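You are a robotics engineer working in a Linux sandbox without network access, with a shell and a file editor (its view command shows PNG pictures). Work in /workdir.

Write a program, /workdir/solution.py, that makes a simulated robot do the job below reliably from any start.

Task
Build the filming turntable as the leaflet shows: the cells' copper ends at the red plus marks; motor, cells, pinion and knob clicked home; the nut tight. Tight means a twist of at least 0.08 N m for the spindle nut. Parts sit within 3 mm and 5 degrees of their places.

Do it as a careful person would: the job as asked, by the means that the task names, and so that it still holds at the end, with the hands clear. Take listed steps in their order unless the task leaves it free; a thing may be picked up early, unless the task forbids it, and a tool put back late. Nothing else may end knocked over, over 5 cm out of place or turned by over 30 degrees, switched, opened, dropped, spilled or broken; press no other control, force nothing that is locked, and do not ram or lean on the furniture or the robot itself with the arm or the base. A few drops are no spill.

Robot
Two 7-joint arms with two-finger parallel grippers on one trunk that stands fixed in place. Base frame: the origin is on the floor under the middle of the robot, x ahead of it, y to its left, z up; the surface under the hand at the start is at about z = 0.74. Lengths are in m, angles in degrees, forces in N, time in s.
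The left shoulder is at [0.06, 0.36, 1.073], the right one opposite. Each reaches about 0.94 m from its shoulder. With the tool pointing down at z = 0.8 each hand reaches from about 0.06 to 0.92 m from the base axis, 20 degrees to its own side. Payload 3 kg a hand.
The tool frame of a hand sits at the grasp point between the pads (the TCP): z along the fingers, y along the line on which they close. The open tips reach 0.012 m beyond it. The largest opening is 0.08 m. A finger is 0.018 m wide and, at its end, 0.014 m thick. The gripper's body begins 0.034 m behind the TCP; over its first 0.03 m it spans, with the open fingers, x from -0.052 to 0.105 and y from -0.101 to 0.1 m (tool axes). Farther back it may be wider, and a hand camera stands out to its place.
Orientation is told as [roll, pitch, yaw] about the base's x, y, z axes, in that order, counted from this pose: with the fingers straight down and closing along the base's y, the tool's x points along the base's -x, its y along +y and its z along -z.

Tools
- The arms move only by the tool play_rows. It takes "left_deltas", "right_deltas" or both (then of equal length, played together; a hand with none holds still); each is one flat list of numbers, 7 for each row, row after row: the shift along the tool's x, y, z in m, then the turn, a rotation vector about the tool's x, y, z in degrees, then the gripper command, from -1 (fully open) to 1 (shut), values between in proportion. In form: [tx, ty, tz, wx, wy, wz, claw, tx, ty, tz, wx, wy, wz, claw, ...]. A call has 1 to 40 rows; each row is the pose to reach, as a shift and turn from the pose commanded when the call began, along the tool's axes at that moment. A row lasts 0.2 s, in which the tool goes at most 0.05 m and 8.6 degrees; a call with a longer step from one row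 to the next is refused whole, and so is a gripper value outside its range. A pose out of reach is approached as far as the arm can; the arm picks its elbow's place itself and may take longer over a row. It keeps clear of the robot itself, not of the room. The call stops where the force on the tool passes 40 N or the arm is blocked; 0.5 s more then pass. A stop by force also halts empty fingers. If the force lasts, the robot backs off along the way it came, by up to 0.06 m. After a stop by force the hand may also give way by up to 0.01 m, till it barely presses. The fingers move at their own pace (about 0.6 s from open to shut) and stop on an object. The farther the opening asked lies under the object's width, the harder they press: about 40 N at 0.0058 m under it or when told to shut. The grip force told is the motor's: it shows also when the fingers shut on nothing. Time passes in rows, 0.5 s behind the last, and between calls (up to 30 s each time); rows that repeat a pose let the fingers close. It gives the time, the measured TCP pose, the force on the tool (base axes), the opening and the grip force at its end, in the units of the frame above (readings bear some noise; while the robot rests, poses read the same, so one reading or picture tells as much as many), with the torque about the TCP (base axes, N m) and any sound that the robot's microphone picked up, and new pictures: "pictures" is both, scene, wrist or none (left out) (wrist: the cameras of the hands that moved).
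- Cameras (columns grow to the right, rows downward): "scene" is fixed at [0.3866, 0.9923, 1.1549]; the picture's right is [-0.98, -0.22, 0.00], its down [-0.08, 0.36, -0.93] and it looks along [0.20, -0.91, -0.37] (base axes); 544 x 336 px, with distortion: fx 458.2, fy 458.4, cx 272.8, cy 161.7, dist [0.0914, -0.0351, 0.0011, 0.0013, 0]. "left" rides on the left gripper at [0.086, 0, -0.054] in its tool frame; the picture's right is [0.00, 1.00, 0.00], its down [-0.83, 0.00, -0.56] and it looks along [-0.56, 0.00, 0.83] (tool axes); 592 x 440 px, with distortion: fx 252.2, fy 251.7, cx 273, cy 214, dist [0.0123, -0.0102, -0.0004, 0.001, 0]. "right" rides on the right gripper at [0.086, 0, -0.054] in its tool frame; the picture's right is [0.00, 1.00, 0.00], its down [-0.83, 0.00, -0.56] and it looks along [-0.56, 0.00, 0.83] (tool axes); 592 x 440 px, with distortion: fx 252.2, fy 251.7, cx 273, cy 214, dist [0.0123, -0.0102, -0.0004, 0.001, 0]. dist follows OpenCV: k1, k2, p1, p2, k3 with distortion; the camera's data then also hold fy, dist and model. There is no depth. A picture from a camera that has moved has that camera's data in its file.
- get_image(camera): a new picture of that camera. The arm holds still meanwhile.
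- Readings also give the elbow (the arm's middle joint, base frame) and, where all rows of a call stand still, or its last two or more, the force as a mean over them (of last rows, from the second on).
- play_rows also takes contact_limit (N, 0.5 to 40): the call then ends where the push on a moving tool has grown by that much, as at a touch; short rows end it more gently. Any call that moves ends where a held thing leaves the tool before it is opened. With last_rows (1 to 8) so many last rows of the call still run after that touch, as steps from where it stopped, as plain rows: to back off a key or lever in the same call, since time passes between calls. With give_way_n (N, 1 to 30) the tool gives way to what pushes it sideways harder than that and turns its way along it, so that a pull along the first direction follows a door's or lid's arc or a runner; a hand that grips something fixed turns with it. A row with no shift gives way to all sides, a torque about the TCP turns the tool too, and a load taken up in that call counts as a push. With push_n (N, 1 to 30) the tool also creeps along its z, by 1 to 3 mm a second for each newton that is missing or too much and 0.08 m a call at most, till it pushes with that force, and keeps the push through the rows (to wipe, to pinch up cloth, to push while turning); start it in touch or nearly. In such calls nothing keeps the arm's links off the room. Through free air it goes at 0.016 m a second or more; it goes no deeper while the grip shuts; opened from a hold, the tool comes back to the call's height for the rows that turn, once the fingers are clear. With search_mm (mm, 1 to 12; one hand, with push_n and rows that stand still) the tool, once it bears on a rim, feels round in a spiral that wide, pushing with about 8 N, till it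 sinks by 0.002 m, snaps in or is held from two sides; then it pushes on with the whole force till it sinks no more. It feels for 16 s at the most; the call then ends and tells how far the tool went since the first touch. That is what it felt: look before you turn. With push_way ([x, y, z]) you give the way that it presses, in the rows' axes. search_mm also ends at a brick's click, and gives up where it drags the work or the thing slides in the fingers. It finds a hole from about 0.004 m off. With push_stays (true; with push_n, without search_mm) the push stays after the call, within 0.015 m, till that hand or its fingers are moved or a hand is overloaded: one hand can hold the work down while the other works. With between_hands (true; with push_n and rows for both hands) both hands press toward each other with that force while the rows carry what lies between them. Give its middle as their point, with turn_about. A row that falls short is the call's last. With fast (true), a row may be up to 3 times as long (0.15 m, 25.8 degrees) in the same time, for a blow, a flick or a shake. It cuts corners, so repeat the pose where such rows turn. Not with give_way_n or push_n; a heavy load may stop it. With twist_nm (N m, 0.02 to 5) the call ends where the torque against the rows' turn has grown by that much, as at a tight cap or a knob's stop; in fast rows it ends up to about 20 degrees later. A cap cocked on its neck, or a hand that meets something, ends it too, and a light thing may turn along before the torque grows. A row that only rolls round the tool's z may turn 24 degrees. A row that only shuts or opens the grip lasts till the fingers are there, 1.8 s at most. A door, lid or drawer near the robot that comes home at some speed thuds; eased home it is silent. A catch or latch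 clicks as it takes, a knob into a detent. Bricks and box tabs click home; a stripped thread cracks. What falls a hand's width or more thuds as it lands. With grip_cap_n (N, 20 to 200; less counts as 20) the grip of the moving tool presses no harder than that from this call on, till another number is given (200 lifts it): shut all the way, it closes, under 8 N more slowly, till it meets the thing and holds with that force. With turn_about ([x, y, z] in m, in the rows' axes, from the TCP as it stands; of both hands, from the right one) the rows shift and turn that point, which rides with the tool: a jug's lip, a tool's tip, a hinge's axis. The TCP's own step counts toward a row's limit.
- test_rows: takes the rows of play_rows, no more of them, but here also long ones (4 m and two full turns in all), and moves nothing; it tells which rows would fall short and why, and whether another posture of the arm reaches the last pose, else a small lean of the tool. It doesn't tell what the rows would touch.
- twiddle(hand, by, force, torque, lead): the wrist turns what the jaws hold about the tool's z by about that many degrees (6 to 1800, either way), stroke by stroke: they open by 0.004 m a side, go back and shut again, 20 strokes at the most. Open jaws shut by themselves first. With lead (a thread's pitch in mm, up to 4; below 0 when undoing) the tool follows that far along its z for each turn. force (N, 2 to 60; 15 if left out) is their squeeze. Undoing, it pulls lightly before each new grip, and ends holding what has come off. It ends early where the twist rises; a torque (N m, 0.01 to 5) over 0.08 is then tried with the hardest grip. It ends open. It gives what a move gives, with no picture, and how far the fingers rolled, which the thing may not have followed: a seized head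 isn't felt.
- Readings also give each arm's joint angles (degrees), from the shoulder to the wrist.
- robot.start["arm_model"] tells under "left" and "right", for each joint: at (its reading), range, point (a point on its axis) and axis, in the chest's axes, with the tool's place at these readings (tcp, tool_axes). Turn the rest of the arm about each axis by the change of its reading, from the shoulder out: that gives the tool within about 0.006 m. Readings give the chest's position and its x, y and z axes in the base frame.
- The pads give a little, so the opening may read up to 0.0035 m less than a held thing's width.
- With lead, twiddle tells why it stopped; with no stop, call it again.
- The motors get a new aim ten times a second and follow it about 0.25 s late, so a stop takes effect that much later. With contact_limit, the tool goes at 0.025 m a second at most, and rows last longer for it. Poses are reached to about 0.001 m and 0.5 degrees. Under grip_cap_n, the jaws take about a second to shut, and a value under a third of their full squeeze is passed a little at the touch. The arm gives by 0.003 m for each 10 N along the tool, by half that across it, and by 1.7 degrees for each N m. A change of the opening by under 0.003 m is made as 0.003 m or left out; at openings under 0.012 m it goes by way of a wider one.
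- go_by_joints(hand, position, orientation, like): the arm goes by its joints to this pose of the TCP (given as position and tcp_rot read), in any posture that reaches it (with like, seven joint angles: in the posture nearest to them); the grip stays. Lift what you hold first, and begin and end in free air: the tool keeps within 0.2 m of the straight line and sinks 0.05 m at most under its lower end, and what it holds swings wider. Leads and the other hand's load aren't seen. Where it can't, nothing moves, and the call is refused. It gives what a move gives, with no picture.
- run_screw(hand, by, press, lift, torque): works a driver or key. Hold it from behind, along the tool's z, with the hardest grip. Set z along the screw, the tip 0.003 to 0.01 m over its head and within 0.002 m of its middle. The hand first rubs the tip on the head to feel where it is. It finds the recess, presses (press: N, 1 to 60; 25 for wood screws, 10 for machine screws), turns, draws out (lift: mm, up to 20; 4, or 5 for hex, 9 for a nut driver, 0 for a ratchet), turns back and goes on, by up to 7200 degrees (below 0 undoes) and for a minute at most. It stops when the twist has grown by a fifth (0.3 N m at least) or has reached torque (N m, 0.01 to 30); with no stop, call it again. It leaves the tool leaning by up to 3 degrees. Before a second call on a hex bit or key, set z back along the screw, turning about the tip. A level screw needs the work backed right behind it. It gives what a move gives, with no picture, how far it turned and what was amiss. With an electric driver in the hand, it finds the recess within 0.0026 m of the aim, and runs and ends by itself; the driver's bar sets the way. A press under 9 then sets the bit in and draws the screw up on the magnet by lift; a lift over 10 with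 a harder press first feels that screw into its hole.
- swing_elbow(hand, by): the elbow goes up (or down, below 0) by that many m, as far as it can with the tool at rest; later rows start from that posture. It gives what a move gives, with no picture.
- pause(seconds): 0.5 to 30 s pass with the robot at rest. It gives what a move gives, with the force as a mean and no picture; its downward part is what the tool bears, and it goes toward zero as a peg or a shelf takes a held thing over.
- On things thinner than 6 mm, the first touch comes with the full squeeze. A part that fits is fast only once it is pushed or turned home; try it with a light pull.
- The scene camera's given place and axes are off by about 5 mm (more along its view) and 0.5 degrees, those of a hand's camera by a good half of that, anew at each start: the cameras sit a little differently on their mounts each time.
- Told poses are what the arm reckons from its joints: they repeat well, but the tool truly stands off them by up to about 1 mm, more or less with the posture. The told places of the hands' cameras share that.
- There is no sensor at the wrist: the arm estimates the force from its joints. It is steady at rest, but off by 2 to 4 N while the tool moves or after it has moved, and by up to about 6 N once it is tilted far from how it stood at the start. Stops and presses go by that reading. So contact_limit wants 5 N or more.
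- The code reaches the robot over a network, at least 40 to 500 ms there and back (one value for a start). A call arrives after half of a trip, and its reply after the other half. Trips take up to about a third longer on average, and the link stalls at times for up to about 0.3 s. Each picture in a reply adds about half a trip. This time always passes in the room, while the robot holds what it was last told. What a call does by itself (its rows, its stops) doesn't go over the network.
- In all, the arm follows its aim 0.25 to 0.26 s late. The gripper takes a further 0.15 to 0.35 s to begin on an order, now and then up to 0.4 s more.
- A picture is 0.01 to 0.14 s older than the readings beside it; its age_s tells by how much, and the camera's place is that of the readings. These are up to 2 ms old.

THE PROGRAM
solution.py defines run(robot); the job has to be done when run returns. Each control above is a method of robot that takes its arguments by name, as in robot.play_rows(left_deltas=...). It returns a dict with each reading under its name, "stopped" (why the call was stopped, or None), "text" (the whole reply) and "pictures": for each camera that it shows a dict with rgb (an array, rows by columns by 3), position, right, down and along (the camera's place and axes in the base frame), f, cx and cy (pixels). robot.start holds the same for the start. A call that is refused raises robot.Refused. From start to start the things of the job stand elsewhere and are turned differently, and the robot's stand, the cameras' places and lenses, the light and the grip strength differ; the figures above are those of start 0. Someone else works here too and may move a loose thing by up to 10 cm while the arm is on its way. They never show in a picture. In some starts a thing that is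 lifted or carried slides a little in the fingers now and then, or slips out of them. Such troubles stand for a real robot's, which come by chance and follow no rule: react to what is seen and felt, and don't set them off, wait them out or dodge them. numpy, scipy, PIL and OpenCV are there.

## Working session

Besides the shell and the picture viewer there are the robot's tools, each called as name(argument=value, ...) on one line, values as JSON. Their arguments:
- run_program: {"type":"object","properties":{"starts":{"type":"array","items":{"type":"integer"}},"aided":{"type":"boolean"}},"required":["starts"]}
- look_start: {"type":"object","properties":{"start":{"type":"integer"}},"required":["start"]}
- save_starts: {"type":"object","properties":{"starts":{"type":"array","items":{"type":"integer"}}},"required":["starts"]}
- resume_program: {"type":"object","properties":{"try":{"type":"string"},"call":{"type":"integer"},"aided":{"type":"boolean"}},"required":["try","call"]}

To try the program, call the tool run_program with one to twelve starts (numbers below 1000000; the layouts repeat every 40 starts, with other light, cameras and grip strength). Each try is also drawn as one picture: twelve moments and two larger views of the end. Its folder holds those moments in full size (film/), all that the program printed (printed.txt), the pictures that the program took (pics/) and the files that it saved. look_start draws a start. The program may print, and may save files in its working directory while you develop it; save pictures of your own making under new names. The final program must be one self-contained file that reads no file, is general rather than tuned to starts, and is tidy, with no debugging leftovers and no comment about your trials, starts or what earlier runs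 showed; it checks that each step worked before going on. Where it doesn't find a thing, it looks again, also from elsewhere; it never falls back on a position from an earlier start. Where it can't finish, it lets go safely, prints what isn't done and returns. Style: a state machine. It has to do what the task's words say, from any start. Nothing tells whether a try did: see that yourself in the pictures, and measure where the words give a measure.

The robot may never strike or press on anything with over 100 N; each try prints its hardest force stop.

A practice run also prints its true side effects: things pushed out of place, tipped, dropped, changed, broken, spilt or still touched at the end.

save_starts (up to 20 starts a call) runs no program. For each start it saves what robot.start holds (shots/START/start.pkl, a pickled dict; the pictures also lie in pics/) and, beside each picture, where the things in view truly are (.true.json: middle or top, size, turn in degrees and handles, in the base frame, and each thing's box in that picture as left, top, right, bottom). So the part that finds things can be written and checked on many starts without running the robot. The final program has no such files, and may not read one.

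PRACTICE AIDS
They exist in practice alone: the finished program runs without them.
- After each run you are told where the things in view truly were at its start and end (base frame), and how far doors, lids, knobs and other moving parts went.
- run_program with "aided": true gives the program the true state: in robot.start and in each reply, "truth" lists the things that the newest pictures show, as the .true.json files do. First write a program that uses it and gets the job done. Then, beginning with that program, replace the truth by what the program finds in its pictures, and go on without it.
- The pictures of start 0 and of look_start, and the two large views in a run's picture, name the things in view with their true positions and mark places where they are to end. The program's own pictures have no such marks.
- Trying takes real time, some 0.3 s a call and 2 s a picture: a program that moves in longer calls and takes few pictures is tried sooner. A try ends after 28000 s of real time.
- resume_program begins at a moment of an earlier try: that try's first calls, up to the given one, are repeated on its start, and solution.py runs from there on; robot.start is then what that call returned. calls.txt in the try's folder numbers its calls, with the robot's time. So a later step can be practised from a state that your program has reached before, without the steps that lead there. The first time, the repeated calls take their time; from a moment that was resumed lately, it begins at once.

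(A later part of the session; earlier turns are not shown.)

run_program(starts=[105,86,76,102,106,107,108,109], aided=true)

```text
start 105: the program ran to its end; ended at 1520 s after 734 calls; force stops 0; side effects: none; picture: runs/035_start105/film.png
truly, at the start (base frame, m): small gear middle [0.475, -0.083, 0.746], turned 13.0 degrees; large gear middle [0.698, -0.258, 0.755], turned -170.0 degrees; orange roller middle [0.781, 0.098, 0.756], turned -38.0 degrees; orange roller middle [0.794, 0.2, 0.756], turned -156.0 degrees; orange roller middle [0.771, 0.009, 0.756], turned 130.0 degrees; black platter middle [0.648, 0.399, 0.762], turned 31.0 degrees; display plinth middle [0.68, -0.13, 0.764], turned -111.0 degrees; gear motor middle [0.51, -0.179, 0.761], turned -9.0 degrees; green cell middle [0.477, 0.255, 0.747], turned -83.0 degrees; green cell middle [0.569, 0.165, 0.755], turned 22.0 degrees; brass pinion middle [0.62, -0.105, 0.759], turned -90.0 degrees; speed knob middle [0.52, -0.334, 0.756], turned -11.0 degrees; spindle nut middle [0.693, -0.327, 0.754], turned 24.0 degrees; turntable housing middle [0.607, 0.045, 0.78], turned -90.0 degrees; blue kit board middle [0.655, 0.045, 0.753], turned -90.0 degrees
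truly, at the end (base frame, m): small gear middle [0.643, 0.004, 0.778], turned 33.0 degrees; large gear middle [0.624, 0.044, 0.779], turned -59.0 degrees; orange roller middle [0.624, 0.113, 0.778], turned -90.0 degrees; orange roller middle [0.601, 0.105, 0.762], turned 128.0 degrees; orange roller middle [0.563, 0.008, 0.778], turned 30.0 degrees; black platter middle [0.648, 0.399, 0.762], turned 31.0 degrees; display plinth middle [0.68, -0.13, 0.764], turned -111.0 degrees; gear motor middle [0.623, -0.009, 0.767], turned 61.0 degrees; green cell middle [0.669, 0.061, 0.765], turned -90.0 degrees; green cell middle [0.579, 0.062, 0.765], turned -90.0 degrees; brass pinion middle [0.623, -0.009, 0.777], turned -34.0 degrees; speed knob middle [0.52, -0.334, 0.756], turned -11.0 degrees; spindle nut middle [0.693, -0.327, 0.754], turned 24.0 degrees
Setback: FORCED DROP pinion [ 35.3   8.4 114.6]
Setback: held thing left the tool
Setback: FORCED DROP small gear [ 34.   -7.3 115.7]
Setback: held thing left the tool
Setback: the fingers did not get down beside the small gear
Setback: no way to take the small gear
Setback: the fingers did not get down beside the small gear
Setback: FORCED DROP large gear [-45.   54.  114.8]
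Setback: held thing left the tool
Setback: FORCED DROP roller [62.8 59.7 92.6]
Setback: held thing left the tool
Setback: the fingers did not get down beside the roller
Setback: no way to take the roller
Setback: no way to take the roller
Setback: no way to take the roller
Setback: no way to take the roller
Setback: no way to take the roller
Setback: no way to take the roller
Setback: no way to take the roller
Setback: the roller is not where it was
Setback: the roller is not where it was
Setback: the roller is not where it was
Setback: no way to take the roller
Setback: no way to take the roller
Setback: no way to take the roller
Setback: no way to take the roller
Not done: roller, knob, platter, nut, plinth
sim 1520 s, cpu 268 s, rss 392 MB, elbow out [214, 313]

start 86: the program ran to its end; ended at 1054 s after 564 calls; force stops 2, the hardest at 40 N; side effects: none; picture: runs/035_start86/film.png
truly, at the start (base frame, m): small gear middle [0.527, -0.209, 0.754], turned -84.0 degrees; large gear middle [0.661, -0.43, 0.755], turned -97.0 degrees; orange roller middle [0.795, 0.152, 0.756], turned 136.0 degrees; orange roller middle [0.786, -0.012, 0.756], turned -62.0 degrees; orange roller middle [0.767, -0.072, 0.756], turned 156.0 degrees; black platter middle [0.71, 0.3, 0.762], turned 92.0 degrees; display plinth middle [0.756, -0.258, 0.764], turned 127.0 degrees; gear motor middle [0.433, -0.172, 0.753], turned -9.0 degrees; green cell middle [0.524, 0.197, 0.755], turned 111.0 degrees; green cell middle [0.58, 0.18, 0.755], turned -127.0 degrees; brass pinion middle [0.62, -0.205, 0.759], turned -90.0 degrees; speed knob middle [0.569, -0.4, 0.756], turned 11.0 degrees; spindle nut middle [0.645, -0.358, 0.754], turned -176.0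 degrees; turntable housing middle [0.607, -0.055, 0.78], turned -90.0 degrees; blue kit board middle [0.655, -0.055, 0.753], turned -90.0 degrees; turntable leaflet middle [0.925, -0.055, 0.873], turned -90.0 degrees
truly, at the end (base frame, m): small gear middle [0.642, -0.095, 0.778], turned -33.0 degrees; large gear middle [0.587, -0.176, 0.755], turned 37.0 degrees; orange roller middle [0.795, 0.152, 0.756], turned 136.0 degrees; orange roller middle [0.786, -0.012, 0.756], turned -62.0 degrees; orange roller middle [0.767, -0.072, 0.756], turned 156.0 degrees; black platter middle [0.71, 0.3, 0.762], turned 92.0 degrees; display plinth middle [0.756, -0.258, 0.764], turned 127.0 degrees; gear motor middle [0.623, -0.107, 0.767], turned 60.0 degrees; green cell middle [0.669, -0.038, 0.766], turned -91.0 degrees; green cell middle [0.579, -0.036, 0.765], turned -91.0 degrees; brass pinion middle [0.623, -0.107, 0.777], turned 134.0 degrees; speed knob middle [0.569, -0.4, 0.756], turned 11.0 degrees; spindle nut middle [0.645, -0.358, 0.754], turned -176.0 degrees
Setback: FORCED DROP pinion [ 35.2   9.4 114.7]
Setback: held thing left the tool
Setback: no way to take the pinion
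Setback: FORCED DROP large gear [-13.  -97.  102.3]
Setback: held thing left the tool
Setback: the fingers did not get down beside the large gear
Setback: the fingers did not get down beside the large gear
Setback: no good grip on the large gear
Setback: no good grip on the large gear
Setback: the fingers did not get down beside the large gear
Setback: the fingers did not get down beside the large gear
Setback: no good grip on the large gear
Setback: no good grip on the large gear
Setback: no good grip on the large gear
Setback: the fingers did not get down beside the large gear
Setback: no good grip on the large gear
Setback: no good grip on the large gear
Setback: no good grip on the large gear
Setback: no good grip on the large gear
Not done: large gear, roller, knob, platter, nut, plinth
sim 1054 s, cpu 86 s, rss 358 MB, elbow out [324, 197]

start 76: the program ran to its end; ended at 1555 s after 898 calls; force stops 2, the hardest at 40 N; side effects: none; picture: runs/035_start76/film.png
truly, at the start (base frame, m): small gear middle [0.455, -0.171, 0.746], turned -39.0 degrees; large gear middle [0.63, -0.18, 0.762], turned -90.0 degrees; orange roller middle [0.638, 0.247, 0.756], turned -99.0 degrees; orange roller middle [0.762, -0.019, 0.756], turned -80.0 degrees; orange roller middle [0.741, 0.084, 0.756], turned 78.0 degrees; black platter middle [0.687, 0.429, 0.759], turned 11.0 degrees; display plinth middle [0.742, -0.161, 0.764], turned -152.0 degrees; gear motor middle [0.439, -0.076, 0.753], turned -138.0 degrees; green cell middle [0.415, 0.23, 0.747], turned -116.0 degrees; green cell middle [0.512, 0.258, 0.755], turned -109.0 degrees; brass pinion middle [0.62, -0.105, 0.759], turned -90.0 degrees; speed knob middle [0.558, -0.268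, 0.756], turned -123.0 degrees; spindle nut middle [0.696, -0.255, 0.754], turned 125.0 degrees; turntable housing middle [0.607, 0.045, 0.78], turned -90.0 degrees; blue kit board middle [0.655, 0.045, 0.753], turned -90.0 degrees
truly, at the end (base frame, m): black platter middle [0.626, 0.043, 0.794], turned 45.0 degrees; display plinth middle [0.626, 0.043, 0.806], turned -100.0 degrees; speed knob middle [0.518, 0.044, 0.778], turned -135.0 degrees; spindle nut middle [0.626, 0.044, 0.809], turned -59.0 degrees
Setback: FORCED DROP large gear [ 61.4  35.  115.1]
Setback: held thing left the tool
Setback: FORCED DROP knob [-37.7  -0.   88.3]
Setback: held thing left the tool
Setback: no way to take the knob
Setback: the knob is not where it was
Setback: the knob is not where it was
Setback: the knob is not where it was
Setback: the knob is not where it was
Setback: the knob is not where it was
Setback: the knob is not where it was
Setback: the knob is not where it was
Setback: the knob is not where it was
Setback: the knob is not where it was
Setback: FORCED DROP platter [-35.2 -17.1 120.7]
Setback: held thing left the tool
Setback: the platter has moved
Setback: the platter is not where it was
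Setback: FORCED DROP plinth [  99.6 -139.    77.6]
Setback: held thing left the tool
The turntable is built.
sim 1554 s, cpu 147 s, rss 468 MB, elbow out [222, 259]

start 102: the program ran to its end; ended at 846 s after 408 calls; force stops 0; side effects: none; picture: runs/035_start102/film.png
truly, at the start (base frame, m): small gear middle [0.504, -0.152, 0.746], turned 89.0 degrees; large gear middle [0.804, -0.319, 0.755], turned -137.0 degrees; orange roller middle [0.817, 0.005, 0.756], turned -65.0 degrees; orange roller middle [0.842, 0.198, 0.756], turned 156.0 degrees; orange roller middle [0.704, 0.137, 0.756], turned -24.0 degrees; black platter middle [0.72, 0.385, 0.758], turned -94.0 degrees; display plinth middle [0.83, -0.196, 0.764], turned -5.0 degrees; gear motor middle [0.58, -0.17, 0.761], turned 126.0 degrees; green cell middle [0.561, 0.247, 0.755], turned 72.0 degrees; green cell middle [0.606, 0.122, 0.755], turned -134.0 degrees; brass pinion middle [0.67, -0.155, 0.759], turned -90.0 degrees; speed knob middle [0.553, -0.289, 0.756], turned 180.0 degrees; spindle nut middle [0.729, -0.285, 0.754], turned -170.0 degrees; turntable housing middle [0.657, -0.005, 0.78], turned -90.0 degrees; blue kit board middle [0.705, -0.005, 0.753], turned -90.0 degrees
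truly, at the end (base frame, m): small gear middle [0.504, -0.152, 0.746], turned 89.0 degrees; large gear middle [0.804, -0.319, 0.755], turned -137.0 degrees; orange roller middle [0.817, 0.005, 0.756], turned -65.0 degrees; orange roller middle [0.842, 0.198, 0.756], turned 156.0 degrees; orange roller middle [0.704, 0.137, 0.756], turned -24.0 degrees; black platter middle [0.72, 0.385, 0.758], turned -94.0 degrees; display plinth middle [0.83, -0.196, 0.764], turned -5.0 degrees; gear motor middle [0.637, -0.065, 0.768], turned 115.0 degrees; green cell middle [0.562, 0.247, 0.755], turned 72.0 degrees; green cell middle [0.607, 0.121, 0.755], turned -134.0 degrees; brass pinion middle [0.67, -0.155, 0.759], turned -90.0 degrees; speed knob middle [0.553, -0.289, 0.756], turned 180.0 degrees; spindle nut middle [0.729, -0.285, 0.754], turned -170.0 degrees
Setback: FORCED DROP motor [-15.7 -46.1  97.7]
Setback: held thing left the tool
Setback: that is the knob
Setback: that is the knob
Setback: no motor in sight
Setback: the motor is not where it was
Setback: the motor is not where it was
Setback: the motor is not where it was
Setback: that is the knob
Setback: the motor is not where it was
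Setback: the motor is not where it was
Setback: that is the knob
Setback: the motor is not where it was
Setback: that is the nut
Setback: that is the nut
Setback: the motor is not where it was
Not done: motor, cell, pinion, small gear, large gear, roller, knob, platter, nut, plinth
sim 846 s, cpu 143 s, rss 351 MB, elbow out [227, 264]

start 106: the program ran to its end; ended at 686 s after 419 calls; force stops 0; side effects: none; picture: runs/035_start106/film.png
truly, at the start (base frame, m): small gear middle [0.509, -0.079, 0.754], turned 100.0 degrees; large gear middle [0.724, -0.235, 0.755], turned -133.0 degrees; orange roller middle [0.753, 0.182, 0.756], turned -82.0 degrees; orange roller middle [0.657, 0.283, 0.756], turned -26.0 degrees; orange roller middle [0.771, 0.034, 0.756], turned 140.0 degrees; black platter middle [0.746, 0.443, 0.761], turned -168.0 degrees; display plinth middle [0.757, -0.047, 0.764], turned -65.0 degrees; gear motor middle [0.497, -0.145, 0.761], turned 119.0 degrees; green cell middle [0.5, 0.262, 0.755], turned 152.0 degrees; green cell middle [0.595, 0.304, 0.755], turned 6.0 degrees; brass pinion middle [0.62, -0.055, 0.759], turned -90.0 degrees; speed knob middle [0.597, -0.295, 0.756], turned 50.0 degrees; spindle nut middle [0.627, -0.247, 0.754], turned 79.0 degrees; turntable housing middle [0.607, 0.095, 0.78], turned -90.0 degrees; blue kit board middle [0.655, 0.095, 0.753], turned -90.0 degrees; turntable leaflet middle [0.928, 0.061, 0.873], turned -90.0 degrees
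truly, at the end (base frame, m): small gear middle [0.509, -0.079, 0.754], turned 100.0 degrees; large gear middle [0.724, -0.235, 0.755], turned -133.0 degrees; orange roller middle [0.753, 0.182, 0.756], turned -82.0 degrees; orange roller middle [0.657, 0.283, 0.756], turned -26.0 degrees; orange roller middle [0.771, 0.034, 0.756], turned 140.0 degrees; black platter middle [0.746, 0.443, 0.761], turned -168.0 degrees; display plinth middle [0.757, -0.047, 0.764], turned -65.0 degrees; gear motor middle [0.632, 0.045, 0.772], turned 49.0 degrees; green cell middle [0.5, 0.262, 0.755], turned 152.0 degrees; green cell middle [0.595, 0.304, 0.755], turned 6.0 degrees; brass pinion middle [0.62, -0.055, 0.759], turned -90.0 degrees; speed knob middle [0.597, -0.295, 0.756], turned 50.0 degrees; spindle nut middle [0.627, -0.247, 0.754], turned 79.0 degrees
Setback: FORCED DROP motor [ -0.2 -52.8  86.4]
Setback: held thing left the tool
Setback: the motor is not where it was
Setback: the motor is not where it was
Setback: the motor is not where it was
Setback: the motor is not where it was
Setback: that is the knob
Setback: that is the knob
Setback: the motor is not where it was
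Setback: the motor is not where it was
Setback: that is the nut
Setback: that is the knob
Setback: the motor is not where it was
Setback: that is the nut
Setback: the motor is not where it was
Setback: that is the knob
Not done: motor, cell, pinion, small gear, large gear, roller, knob, platter, nut, plinth
sim 686 s, cpu 144 s, rss 348 MB, elbow out [160, 364]

start 107: the program ran to its end; ended at 1383 s after 659 calls; force stops 0; side effects: none; picture: runs/035_start107/film.png
truly, at the start (base frame, m): small gear middle [0.568, -0.158, 0.754], turned 54.0 degrees; large gear middle [0.713, -0.207, 0.755], turned 86.0 degrees; orange roller middle [0.76, 0.013, 0.756], turned 46.0 degrees; orange roller middle [0.771, 0.117, 0.756], turned -162.0 degrees; orange roller middle [0.775, 0.186, 0.756], turned -55.0 degrees; black platter middle [0.749, 0.445, 0.761], turned -86.0 degrees; display plinth middle [0.72, -0.105, 0.764], turned -90.0 degrees; gear motor middle [0.41, -0.047, 0.753], turned 19.0 degrees; green cell middle [0.511, 0.332, 0.755], turned 148.0 degrees; green cell middle [0.596, 0.331, 0.755], turned 154.0 degrees; brass pinion middle [0.62, -0.055, 0.759], turned -90.0 degrees; speed knob middle [0.575, -0.243, 0.756], turned 48.0 degrees; spindle nut middle [0.804, -0.157, 0.754], turned 171.0 degrees; turntable housing middle [0.607, 0.095, 0.78], turned -90.0 degrees; blue kit board middle [0.655, 0.095, 0.753], turned -90.0 degrees; turntable leaflet middle [0.933, 0.102, 0.873], turned -90.0 degrees
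truly, at the end (base frame, m): black platter middle [0.626, 0.094, 0.794], turned 132.0 degrees; display plinth middle [0.626, 0.095, 0.806], turned 95.0 degrees; speed knob middle [0.517, 0.096, 0.778], turned 47.0 degrees; spindle nut middle [0.625, 0.094, 0.809], turned -157.0 degrees
Setback: FORCED DROP motor [ -0.3 -51.   68.8]
Setback: held thing left the tool
Setback: FORCED DROP cell [-50.8 -78.   90. ]
Setback: held thing left the tool
Setback: FORCED DROP small gear [   6.7 -109.5   83. ]
Setback: held thing left the tool
Setback: the roller is not where it was
Setback: FORCED DROP nut [ 152.1 -187.3   82. ]
Setback: held thing left the tool
The turntable is built.
sim 1382 s, cpu 99 s, rss 348 MB, elbow out [177, 305]

start 108: the program ran to its end; ended at 1280 s after 680 calls; force stops 0; side effects: none; picture: runs/035_start108/film.png
truly, at the start (base frame, m): small gear middle [0.521, -0.159, 0.746], turned 62.0 degrees; large gear middle [0.774, -0.248, 0.755], turned -65.0 degrees; orange roller middle [0.735, 0.175, 0.756], turned 107.0 degrees; orange roller middle [0.794, 0.098, 0.756], turned -53.0 degrees; orange roller middle [0.767, 0.246, 0.756], turned -108.0 degrees; black platter middle [0.742, 0.428, 0.759], turned -117.0 degrees; display plinth middle [0.814, 0.022, 0.764], turned -72.0 degrees; gear motor middle [0.527, -0.084, 0.757], turned -1.0 degrees; green cell middle [0.512, 0.244, 0.747], turned 141.0 degrees; green cell middle [0.639, 0.246, 0.755], turned 40.0 degrees; brass pinion middle [0.67, -0.105, 0.759], turned -90.0 degrees; speed knob middle [0.542, -0.258, 0.756], turned -14.0 degrees; spindle nut middle [0.729, -0.178, 0.754], turned 67.0 degrees; turntable housing middle [0.657, 0.045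, 0.78], turned -90.0 degrees; blue kit board middle [0.705, 0.045, 0.753], turned -90.0 degrees
truly, at the end (base frame, m): small gear middle [0.692, 0.005, 0.778], turned -82.0 degrees; large gear middle [0.674, 0.045, 0.779], turned 73.0 degrees; orange roller middle [0.713, 0.001, 0.762], turned -11.0 degrees; orange roller middle [0.674, 0.114, 0.778], turned -90.0 degrees; orange roller middle [0.612, 0.01, 0.778], turned 30.0 degrees; black platter middle [0.742, 0.428, 0.759], turned -117.0 degrees; display plinth middle [0.814, 0.022, 0.764], turned -72.0 degrees; gear motor middle [0.673, -0.007, 0.767], turned 71.0 degrees; green cell middle [0.718, 0.063, 0.765], turned -90.0 degrees; green cell middle [0.629, 0.063, 0.765], turned -90.0 degrees; brass pinion middle [0.673, -0.007, 0.777], turned -58.0 degrees; speed knob middle [0.542, -0.258, 0.756], turned -14.0 degrees; spindle nut middle [0.729, -0.178, 0.754], turned 67.0 degrees
Setback: FORCED DROP cell [-51.  -30.2 105.8]
Setback: held thing left the tool
Setback: FORCED DROP small gear [ -78.9 -133.9   66.8]
Setback: held thing left the tool
Setback: FORCED DROP large gear [  29.3 -156.5   80.4]
Setback: held thing left the tool
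Setback: the left hand did not get there: stopped in row 8 (left hand): the held thing left the tool; the commanded pose is now the measured one
Setback: no way to take the roller
Setback: no way to take the roller
Setback: no way to take the roller
Setback: no way to take the roller
Setback: no way to take the roller
Setback: no way to take the roller
Setback: no way to take the roller
Setback: no way to take the roller
Setback: the roller is not where it was
Setback: the roller is not where it was
Setback: the roller is not where it was
Setback: no way to take the roller
Setback: no way to take the roller
Setback: no way to take the roller
Not done: roller, knob, platter, nut, plinth
sim 1280 s, cpu 188 s, rss 367 MB, elbow out [222, 313]

start 109: the program ran to its end; ended at 730 s after 326 calls; force stops 0; side effects: none; picture: runs/035_start109/film.png
truly, at the start (base frame, m): small gear middle [0.526, -0.106, 0.746], turned -2.0 degrees; large gear middle [0.828, -0.197, 0.755], turned 23.0 degrees; orange roller middle [0.8, 0.135, 0.756], turned 173.0 degrees; orange roller middle [0.849, 0.076, 0.756], turned -3.0 degrees; orange roller middle [0.83, 0.011, 0.756], turned -3.0 degrees; black platter middle [0.736, 0.433, 0.763], turned -95.0 degrees; display plinth middle [0.769, -0.054, 0.764], turned -167.0 degrees; gear motor middle [0.541, -0.154, 0.761], turned 33.0 degrees; green cell middle [0.561, 0.227, 0.755], turned -34.0 degrees; green cell middle [0.628, 0.229, 0.755], turned -87.0 degrees; brass pinion middle [0.67, -0.055, 0.759], turned -90.0 degrees; speed knob middle [0.64, -0.291, 0.756], turned 48.0 degrees; spindle nut middle [0.68, -0.236, 0.754], turned -22.0 degrees; turntable housing middle [0.657, 0.095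, 0.78], turned -90.0 degrees; blue kit board middle [0.705, 0.095, 0.753], turned -90.0 degrees
truly, at the end (base frame, m): small gear middle [0.526, -0.106, 0.746], turned -2.0 degrees; large gear middle [0.828, -0.197, 0.755], turned 23.0 degrees; orange roller middle [0.801, 0.135, 0.756], turned 173.0 degrees; orange roller middle [0.85, 0.076, 0.756], turned -3.0 degrees; orange roller middle [0.831, 0.011, 0.756], turned -4.0 degrees; black platter middle [0.737, 0.433, 0.763], turned -95.0 degrees; display plinth middle [0.77, -0.054, 0.764], turned -167.0 degrees; gear motor middle [0.675, 0.043, 0.767], turned 102.0 degrees; green cell middle [0.63, 0.113, 0.765], turned -91.0 degrees; green cell middle [0.638, 0.03, 0.761], turned -30.0 degrees; brass pinion middle [0.671, -0.055, 0.759], turned -90.0 degrees; speed knob middle [0.64, -0.291, 0.756], turned 48.0 degrees; spindle nut middle [0.68, -0.236, 0.754], turned -22.0 degrees
Setback: FORCED DROP cell [-44.9 -46.  109.7]
Setback: held thing left the tool
Setback: no way to take the cell
Setback: no way to take the cell
Setback: no way to take the cell
Setback: no way to take the cell
Setback: no way to take the cell
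Setback: no way to take the cell
Setback: no way to take the cell
Setback: no way to take the cell
Setback: no way to take the cell
Setback: no way to take the cell
Setback: no way to take the cell
Setback: no way to take the cell
Setback: no way to take the cell
Setback: no way to take the cell
Setback: no way to take the cell
Setback: no way to take the cell
Not done: cell, pinion, small gear, large gear, roller, knob, platter, nut, plinth
sim 730 s, cpu 205 s, rss 348 MB, elbow out [174, 363]
```

```bash
cd /workdir && wc -l src/*.py && ls runs | tail -40
```

```text
  300 src/10_geometry.py
  144 src/20_kit.py
  204 src/30_vision.py
  242 src/35_find.py
  221 src/40_arm.py
  201 src/45_scene.py
  238 src/50_plan.py
  438 src/60_builder.py
 1988 total
029_start59
029_start60
029_start61
029_start62
029_start63
029_start64
029_start66
029_start67
029_start68
029_start69
030_start43
031_start43
031_start70
031_start73
031_start75
032_start73
033_start101
033_start76
033_start80
033_start83
033_start86
033_start90
033_start93
033_start97
034_start102
034_start103
034_start104
034_start105
034_start76
034_start83
034_start86
034_start93
035_start102
035_start105
035_start106
035_start107
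035_start108
035_start109
035_start76
035_start86
```

```bash
cd /workdir && cat src/60_builder.py
```

```text
# ---------------------------------------------------------------------------------------------
# The state machine
# ---------------------------------------------------------------------------------------------

STATIONS = ((500, 380, 20), (720, 380, 5), (720, 110, 5), (500, 110, 20))       # x, y, pitch
SURVEY_HEIGHT = 970.0
CALIBRATION_LOOKS = ((-40, 0, 190), (20, 0, 230), (80, 20, 200), (150, 0, 190))     # yaw, pitch, distance
LEAST_QUALITY = 0.12
EASED, GENTLE, FIRM, HARD = 4, 8, 24, 30    # N
SNUG_TWIST, TIGHT_TWIST = 0.1, 0.16         # N m
THUMB_OPENING = 10.0
MOST_SETBACKS = 14


class State(Enum):
    SURVEY = auto()         # look over the bench and list the loose parts
    SCOUR = auto()          # look into the housing for a part that may have fallen there
    CHOOSE = auto()         # take the next step of the leaflet
    LOCATE = auto()         # look closely at the part
    PLAN = auto()           # choose arm, hold and seat
    PICK = auto()
    SET_DOWN = auto()       # put the part on the board, to take it anew
    ALIGN = auto()          # bring it over its seat, by sight
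    INSERT = auto()         # let it in, by feel
    PRESS = auto()          # push it home
    THUMB = auto()          # the same from above, where it slides in the fingers
    SCREW = auto()
    TIGHTEN = auto()
    CHECK = auto()          # let go and see whether it sits right
    MEND = auto()           # press all that should click once more, as a click is missing
    RECOVER = auto()        # free the hand after a mishap
    FINISH = auto()
    DONE = auto()


class Builder:
    """Each state is the method of its name, which gives the next state."""

    def __init__(self, robot):
        self.robot = robot
        self.arms = [Arm(robot, side) for side in ('right', 'left')]
        self.scene = self.part = self.move = None
        self.held = None            # the part's pose in the tool's frame, while it is held
        self.setbacks = 0           # since the last step that was done
        self.undone = []

    def run(self):
        state = State.SURVEY
        while state is not State.DONE:
            try:
                state = getattr(self, state.name.lower())()
            except Exception as mishap:         # whatever has gone wrong, the hand is freed first
                self.arm.forget_aim()
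                state = self.setback(mishap, State.RECOVER)
        self.undone += [kind.name for kind in LEAFLET_ORDER if self.scene is None or self.scene.free_seats(kind)]
        print('Not done: ' + ', '.join(self.undone) if self.undone else 'The turntable is built.')

    def setback(self, what, then):
        print('Setback:', what)
        self.setbacks += 1
        if self.part is not None:
            self.part.troubles += 1
        if self.setbacks <= MOST_SETBACKS:
            return then
        return {1: State.RECOVER, 2: State.FINISH}.get(self.setbacks - MOST_SETBACKS, State.DONE)

    # Helpers ---------------------------------------------------------------------------------

    def use(self, arm, afresh=False):
        for other in self.arms:
            if other is not arm:
                other.park()
        self.arm = arm
        if afresh or arm.parked:
            arm.take_posture(*READY)

    def holding(self):
        slack = 5.0 if self.move.seat is None else 2.5
        return (self.held is not None and not self.arm.shut
                and abs(self.arm.opening + PAD_GIVE - self.move.hold.width) < slack)

    def clicks(self):
        """Books the clicks and pops that have been heard to the seat in hand, and gives its balance."""
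        for arm in self.arms:
            self.move.seat.clicks, arm.clicks = self.move.seat.clicks + arm.clicks, 0
        return self.move.seat.clicks

    def click_missing(self):
        return self.clicks() < int(self.part.kind.clicks)

    def push_home(self, *forces):
        """Bears down with one force after another till the click is there, and eases off."""
        for force in forces:
            if self.click_missing():
                self.arm.bear_down(force)
        self.arm.bear_down(EASED)

    def load(self):
        return np.empty((0, 3)) if self.held is None else carry(self.held, self.part.kind.shape.cloud[::5])

    def goal(self):
        """The tool's pose that puts the held part where it is meant to go."""
        return self.scene.housing @ self.move.place @ inverse(self.held)

    def rise(self):
        return self.arm.tool[2, 3] - self.goal()[2, 3]

    def look_down(self, pose, terrain, opening=None):
        """A view from beside the pose, where the camera has what is under the fingers straight below it."""
        load = self.load()
        poses = np.array([pose @ frame(X * -aside) for aside in (70, 50, 30, 0)])
        poses[:, 2, 3] = pose[2, 3]
        room = terrain.gaps(poses, np.vstack([hand_cloud(0, FULL_OPENING), load]))[:, -1]
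        poses[:, 2, 3] += np.clip(12 - room, 0, 60)
        costs = self.arm.effort(poses) + np.clip(12 - room, 0, None) / 15 + np.arange(len(poses))
        self.arm.travel(poses[costs.argmin()], terrain, load, opening)
        return self.arm.look()

    def look_around(self, centre, distance, cover, used=()):
        """Two views of a place from different sides, by the arm that has it easier."""
        terrain, views = self.scene.terrain(), []
        options = {arm: viewpoints(arm, centre, distance, terrain, cover, used) for arm in self.arms}
        self.use(min(options, key=lambda arm: options[arm][0] + arm.parked))
        for pose in options[self.arm][1:]:
            self.arm.travel(pose, terrain, opening=FULL_OPENING)
            views.append(self.arm.look())
        return views

    def let_go(self):
        """Opens and draws straight up; the part is taken to stay where it is."""
        arm = self.arm
        if self.held is not None:
            centre, axis = (arm.tool @ self.held)[:3, [3, 2]].T
            self.part.pose, self.held = axis_frame(centre, axis), None
        arm.set_opening(max(arm.opening, self.move.hold.width + 2 * RELEASE_GAP))
        arm.lift(45)

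    def lose(self):
        return self.setback(f'the {self.part.kind.name} has slipped', State.RECOVER)

    # States ----------------------------------------------------------------------------------

    def survey(self):
        views, housing = [], None
        for arm in sorted(self.arms, key=lambda arm: arm is not self.arm):
            self.use(arm, afresh=True)
            seen = []
            for x, y, pitch in STATIONS + 25 * np.sin(self.setbacks * np.array([1.7, 2.9, 0])):
                arm.move(frame((x, y * arm.sign, SURVEY_HEIGHT), hand_rotation(0, pitch)), opening=FULL_OPENING)
                seen.append(arm.look())
            if not arm.lens.known:
                balance_white(seen)
                housing = spot_housing(seen)
                if housing is None:
                    return self.setback('no housing in sight', State.SURVEY)
                close, outward = [], heading(housing[:3, 3] - arm.shoulder)
                for yaw, pitch, distance in CALIBRATION_LOOKS:
                    target = np.r_[housing[:2, 3], BOARD_Z + 12]
                    arm.move(looking_pose(target, distance, hand_rotation(outward - arm.sign * yaw, pitch)))
                    close.append(arm.look())
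                housing = calibrate(close, housing)
                if rate(HOUSING, close, housing).quality < 2 * LEAST_QUALITY:
                    arm.lens = Lens()
                    return self.setback('the housing is not where it seemed', State.SURVEY)
                arm.lens.known = True
                for view in seen:
                    view.renew()
            views += seen
        if self.scene is None:
            self.scene = Scene(spot_board(views, housing), housing, [arm.shoulder for arm in self.arms])
            for arm in self.arms:
                arm.wall = arm.sign * self.scene.board[1, 3] + BENCH_HALF
        elif not self.scene.find_housing(views):
            return self.setback('no housing in sight', State.SURVEY)
        self.scene.take_stock(views)
        kind = self.scene.next_kind()
        return State.SCOUR if kind and kind.paint in NEUTRALS and self.scene.least_doubt(kind) else State.CHOOSE

    def scour(self):
        scene, kind = self.scene, self.scene.next_kind()
        views = self.look_around(scene.housing[:3, 3] + Z * 20, 190, Shape([]), self.part.looks if self.part else ())
        scene.follow_housing(views)
        seen = scene.search_housing(kind, views)
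        tried = sum(scene.in_housing(place) for place in scene.vain[kind])
        if seen.quality > 0.7 * kind.sure and tried < 2 * scene.least_doubt(kind):
            scene.loose = [part for part in scene.loose if part.kind is not kind] + [Part(kind, seen.pose)]
        return State.CHOOSE

    def choose(self):
        kind = self.scene.next_kind()
        if kind is None:
            return State.FINISH
        parts = [part for part in self.scene.loose if part.kind is kind]
        if not parts:
            return self.setback(f'no {kind.name} in sight', State.SURVEY)
        self.part = min(parts, key=lambda part: (part.troubles + 3 * self.scene.doubt(kind, part.pose[:3, 3]),
                                                 -part.pose[0, 3]))
        if self.part.troubles < 4:
            return State.LOCATE
        self.scene.vain[kind].append(self.part.pose[:3, 3])
        return State.SURVEY

    def locate(self):
        scene, part = self.scene, self.part
        centre, cover = part.pose[:3, 3], scene.cover(part.pose[:3, 3], part)
        views = self.look_around(centre, 130 + 0.8 * part.kind.shape.radius, cover, part.looks)
        part.looks += tuple(view.tool for view in views)

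        rivals = [kind for kind in LOOK_ALIKES if scene.free_seats(kind)] if part.kind in LOOK_ALIKES else [part.kind]
        seen = {kind: find_pose(kind, views, centre, cover) for kind in rivals}
        kind = max(seen, key=lambda kind: seen[kind].merit)
        sunk = carry(seen[kind].pose, kind.shape.cloud)[:, 2].min() < TABLE_Z - 4
        if sunk or seen[kind].quality < max(LEAST_QUALITY, kind.sure * 0.8 ** scene.doubt(kind, centre)):
            scene.vain[part.kind].append(centre)
            return self.setback(f'the {part.kind.name} is not where it was', State.SURVEY)
        part.pose = seen[kind].pose
        if kind is not part.kind:
            scene.vain[part.kind].append(centre)
            return self.setback(f'that is the {kind.name}', State.CHOOSE if scene.rename(part, kind) else State.SURVEY)
        scene.refresh_around(part, views)
        if scene.in_housing(centre) and not kind.blinds:
            scene.follow_housing([view.without(kind.shape, part.pose) for view in views])
        return State.PLAN

    def plan(self):
        self.move = plan_part(self.part, self.scene, self.arms, 2 * self.part.shifts)
        if self.move is None:
            return self.setback(f'no way to take the {self.part.kind.name}', State.CHOOSE)
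        self.use(self.move.arm)
        if self.move.seat is not None and self.part.kind.blinds:
            terrain = self.scene.terrain()
            above = shifted(self.scene.housing @ self.move.place @ self.move.hold.pose, Z * 70)
            if not self.scene.follow_housing([self.look_down(above, terrain)]):
                return self.setback('the housing is not where it was', State.SURVEY)
        return State.PICK

    def pick(self):
        arm, part, hold, scene = self.arm, self.part, self.move.hold, self.scene
        shape, cover = part.kind.shape, scene.cover(part.pose[:3, 3], part)
        pose = self.move.grasp @ inverse(hold.pose)
        terrain, opening = scene.terrain(), hold.width + 2 * self.move.gap
        views = [self.look_down(shifted(self.move.grasp, Z * 45), terrain, opening)]
        seen = follow(shape, views, pose, cover, reach=4, height=0.2, tilt=0.3)
        if seen.quality < LEAST_QUALITY:
            return self.setback(f'the {part.kind.name} has moved', State.LOCATE)

        grasp = seen.pose @ hold.pose
        clear = 6 + np.ptp(carry(pose, shape.cloud)[:, 2])
        arm.come_over(shifted(grasp, Z * clear), terrain, hand_cloud(hold.width, opening))
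        arm.feel(grasp, step=3)
        if np.linalg.norm(arm.tool[:3, 3] - grasp[:3, 3]) > 2.2:
            arm.failures.append(self.move.grasp)
            arm.lift(45)
            return self.setback(f'the fingers did not get down beside the {part.kind.name}', State.CHOOSE)

        views.append(arm.look())
        slant = abs(90 * part.kind.lies - angle_between(pose[:3, 2], Z))
        seen = follow(shape, views, seen.pose, cover, reach=2, height=1.5, tilt=0.3 + 0.15 * slant)
        if seen.quality < LEAST_QUALITY:
            arm.lift(45)
            return self.setback(f'the {part.kind.name} is not between the fingers', State.CHOOSE)
        off = (seen.pose @ hold.pose - arm.tool)[:3, 3]
        if np.linalg.norm(off) > 1.2:
            arm.feel(shifted(arm.aim, off), step=1)
        self.held = squared(inverse(arm.tool) @ seen.pose, inverse(hold.pose))
        arm.set_opening(0)
        if not self.holding():
            arm.failures.append(self.move.grasp)
            self.let_go()
            return self.setback(f'no good grip on the {part.kind.name}', State.CHOOSE)
        if self.move.seat is None:
            return State.SET_DOWN
        off = self.goal()[:3, 3] - arm.tool[:3, 3]
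        if (part.kind.clicks or part.kind.lead) and np.linalg.norm(off[:2]) < 2 and abs(off[2]) < part.kind.mouth:
            return State.SCREW if part.kind.lead else State.PRESS
        return State.ALIGN

    def set_down(self):
        arm, part = self.arm, self.part
        arm.lift(12, step=4)
        arm.travel(shifted(self.goal(), Z * 12), self.scene.terrain(part), self.load())
        arm.feel(shifted(self.goal(), -3 * Z), step=2)
        self.let_go()
        part.shifts += 1
        if self.setbacks > MOST_SETBACKS:
            return State.FINISH
        return State.LOCATE if part.shifts < 4 else self.setback('one more shift', State.LOCATE)

    def align(self):
        arm, kind, scene = self.arm, self.part.kind, self.scene
        arm.lift(12, step=4)
        self.move.seat.clicks = min(self.clicks(), 0)
        held, width, terrain = self.held, self.move.hold.width, scene.terrain(self.part)
        views = [self.look_down(shifted(self.goal(), Z * (kind.entry + 30)), terrain)]
        for rise in (kind.entry + 6, kind.entry + 3):
            if not self.holding():
                return self.lose()
            self.held = follow_held(kind.shape, views, held)
            past = [view.without(kind.shape, view.tool @ self.held) for view in views]
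            if not kind.blinds and not scene.follow_housing(past):
                return self.setback('the housing is not where it was', State.RECOVER)
            cloud = np.vstack([hand_cloud(width, width), self.load()])
            arm.come_over(shifted(self.goal(), Z * rise), terrain, cloud, step=20)
            views += [arm.look()] if len(views) < 2 else []
        return State.INSERT

    def insert(self):
        arm, kind = self.arm, self.part.kind
        arm.feel(shifted(self.goal(), -Z), step=1.5)
        if self.rise() > kind.mouth and self.holding():
            arm.bear_down(GENTLE)
        if self.rise() > kind.mouth and self.holding():
            arm.press(GENTLE, search_mm=3)
        if not self.holding():
            return self.lose()
        if self.rise() <= kind.mouth:
            return State.SCREW if kind.lead else State.PRESS
        arm.lift(25)
        return self.setback(f'the {kind.name} did not go in', State.RECOVER if self.part.troubles % 2 else State.ALIGN)

    def press(self):
        arm, kind = self.arm, self.part.kind
        if kind.clicks:
            self.push_home(GENTLE, FIRM)
            self.let_go()
            return State.THUMB if self.click_missing() else State.CHECK
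        if self.rise() > 1.2:
            arm.bear_down(GENTLE)
        if self.rise() > 1.2 and not kind.lies:
            about = arm.aim @ self.held
            arm.press(GENTLE, [about @ level_frame(0, 0, 0, 12 * share) @ inverse(self.held)
                               for share in np.sin(np.linspace(0, 2 * np.pi, 17))])
        return State.CHECK

    def thumb(self):
        arm = self.arm
        lowest = np.array([9 * np.clip(-20 * arm.aim[2, 0], -1, 1), 0, FINGER_TIP])
        pose = shifted(arm.aim, self.part.pose[:3, 3] - carry(arm.aim, lowest))
        arm.move(shifted(pose, Z * 20), opening=THUMB_OPENING, step=5)
        arm.feel(pose, step=2)
        self.push_home(FIRM, HARD)
        arm.lift(40)
        self.move.seat.forced += 1
        return State.CHECK

    def screw(self):
        """Runs the nut down. The hand lags behind it, so its rise is reckoned from the turns."""
        arm, kind, rise = self.arm, self.part.kind, self.rise()
        for _ in range(4):
            rise -= arm.twiddle(900, kind.lead, SNUG_TWIST) * kind.lead / 360
            stopped = arm.stopped
            arm.feel(shifted(arm.aim, Z * (max(rise, 0) - self.rise())), step=1.5)
            if stopped:
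                break
        if not stopped or 'twist' not in stopped:
            return State.CHECK
        if rise < 3:
            return State.TIGHTEN
        arm.twiddle(-900, -kind.lead, 2 * TIGHT_TWIST)
        return self.setback(f'the {kind.name} binds', State.ALIGN) if self.holding() else State.CHECK

    def tighten(self):
        """Bears down, so that the housing can't turn along, and turns till the twist is there."""
        arm, seat = self.arm, self.move.seat
        arm.set_opening(0)
        if self.holding():
            arm.bear_down(GENTLE)
            arm.press(GENTLE, [arm.aim @ level_frame(0, 0, 0, angle) for angle in range(1, 16)],
                      twist_nm=SNUG_TWIST if seat.forced else TIGHT_TWIST)
            seat.tight = 'torque grew' in (arm.stopped or '')
            seat.forced += 1
        return State.CHECK

    def check(self):
        arm, part, scene, seat, kind = self.arm, self.part, self.scene, self.move.seat, self.part.kind
        if self.held is not None:
            self.let_go()
        arm.set_opening(FULL_OPENING)
        views = [arm.look(), self.look_down(arm.aim, scene.terrain())]
        if not scene.follow_housing([view.without(kind.shape, part.pose) for view in views]) and not kind.blinds:
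            return self.setback('the housing is not where it was', State.SURVEY)
        meant = scene.housing @ self.move.place
        seen = follow(kind.shape, views, meant, scene.cover(meant[:3, 3], part), reach=4, height=3, tilt=3)
        off = (seen.pose - meant)[:3, 3]
        if (seen.quality < LEAST_QUALITY or np.linalg.norm(off) > 2.6 or np.linalg.norm(off[:2]) > kind.leeway
                or angle_between(seen.pose[:3, 2], meant[:3, 2]) > 5):
            return self.setback(f'the {kind.name} does not sit right', State.LOCATE)
        if kind.clicks and self.click_missing() and seat.forced < 2:
            return self.setback(f'the {kind.name} has not clicked', State.LOCATE)
        if kind.lead and not seat.tight:
            return self.setback(f'the {kind.name} is not tight', State.LOCATE)
        scene.build(part, seat)
        self.setbacks = 0
        return State.MEND if self.click_missing() else State.CHOOSE

    def mend(self):
        arm, scene, terrain = self.arm, self.scene, self.scene.terrain()
        for seat in reversed([seat for seat in scene.seats if seat.taken and seat.kind.clicks]):
            place = scene.housing @ seat.pose
            top = carry(place, seat.kind.shape.cloud)[:, 2].max()
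            poses = frame((*place[:2, 3], top + FINGER_TIP + 2), hand_rotation(0)) @ SPINS
            costs = arm.effort(poses) + terrain.crowding(poses, hand_cloud(0, THUMB_OPENING))
            if self.click_missing() and costs.min() < np.inf:
                arm.travel(shifted(poses[costs.argmin()], Z * 10), terrain, opening=THUMB_OPENING)
                arm.feel(shifted(poses[costs.argmin()], -6 * Z), step=2)
                self.push_home(FIRM, HARD)
                arm.lift(45)
        if self.click_missing():
            self.undone.append(f'a click is missing since the {self.part.kind.name} was put in')
        return State.CHOOSE

    def recover(self):
        arm, part, scene = self.arm, self.part, self.scene
        lost = self.held is not None and (arm.shut or arm.asked_opening > 0)
        if lost:
            self.held = None
            scene.loose.remove(part)
        arm.lift(min(30, CLEAR_HEIGHT - arm.aim[2, 3]))
        if self.held is not None:
            self.move = plan_set_down(part, self.held, self.move, scene, self.arms)
            return State.SET_DOWN
        if self.setbacks > MOST_SETBACKS:
            return State.FINISH
        fell_in = lost and part.kind.paint in NEUTRALS and scene.in_housing(arm.tool[:3, 3])
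        return State.SCOUR if fell_in else State.SURVEY

    def finish(self):
        if self.held is not None:
            self.arm.feel(shifted(self.arm.aim, Z * (TABLE_Z - self.arm.aim[2, 3])), step=4)
            self.let_go()
        for arm in self.arms:
            arm.park()
        return State.DONE


def run(robot):
    Builder(robot).run()
```

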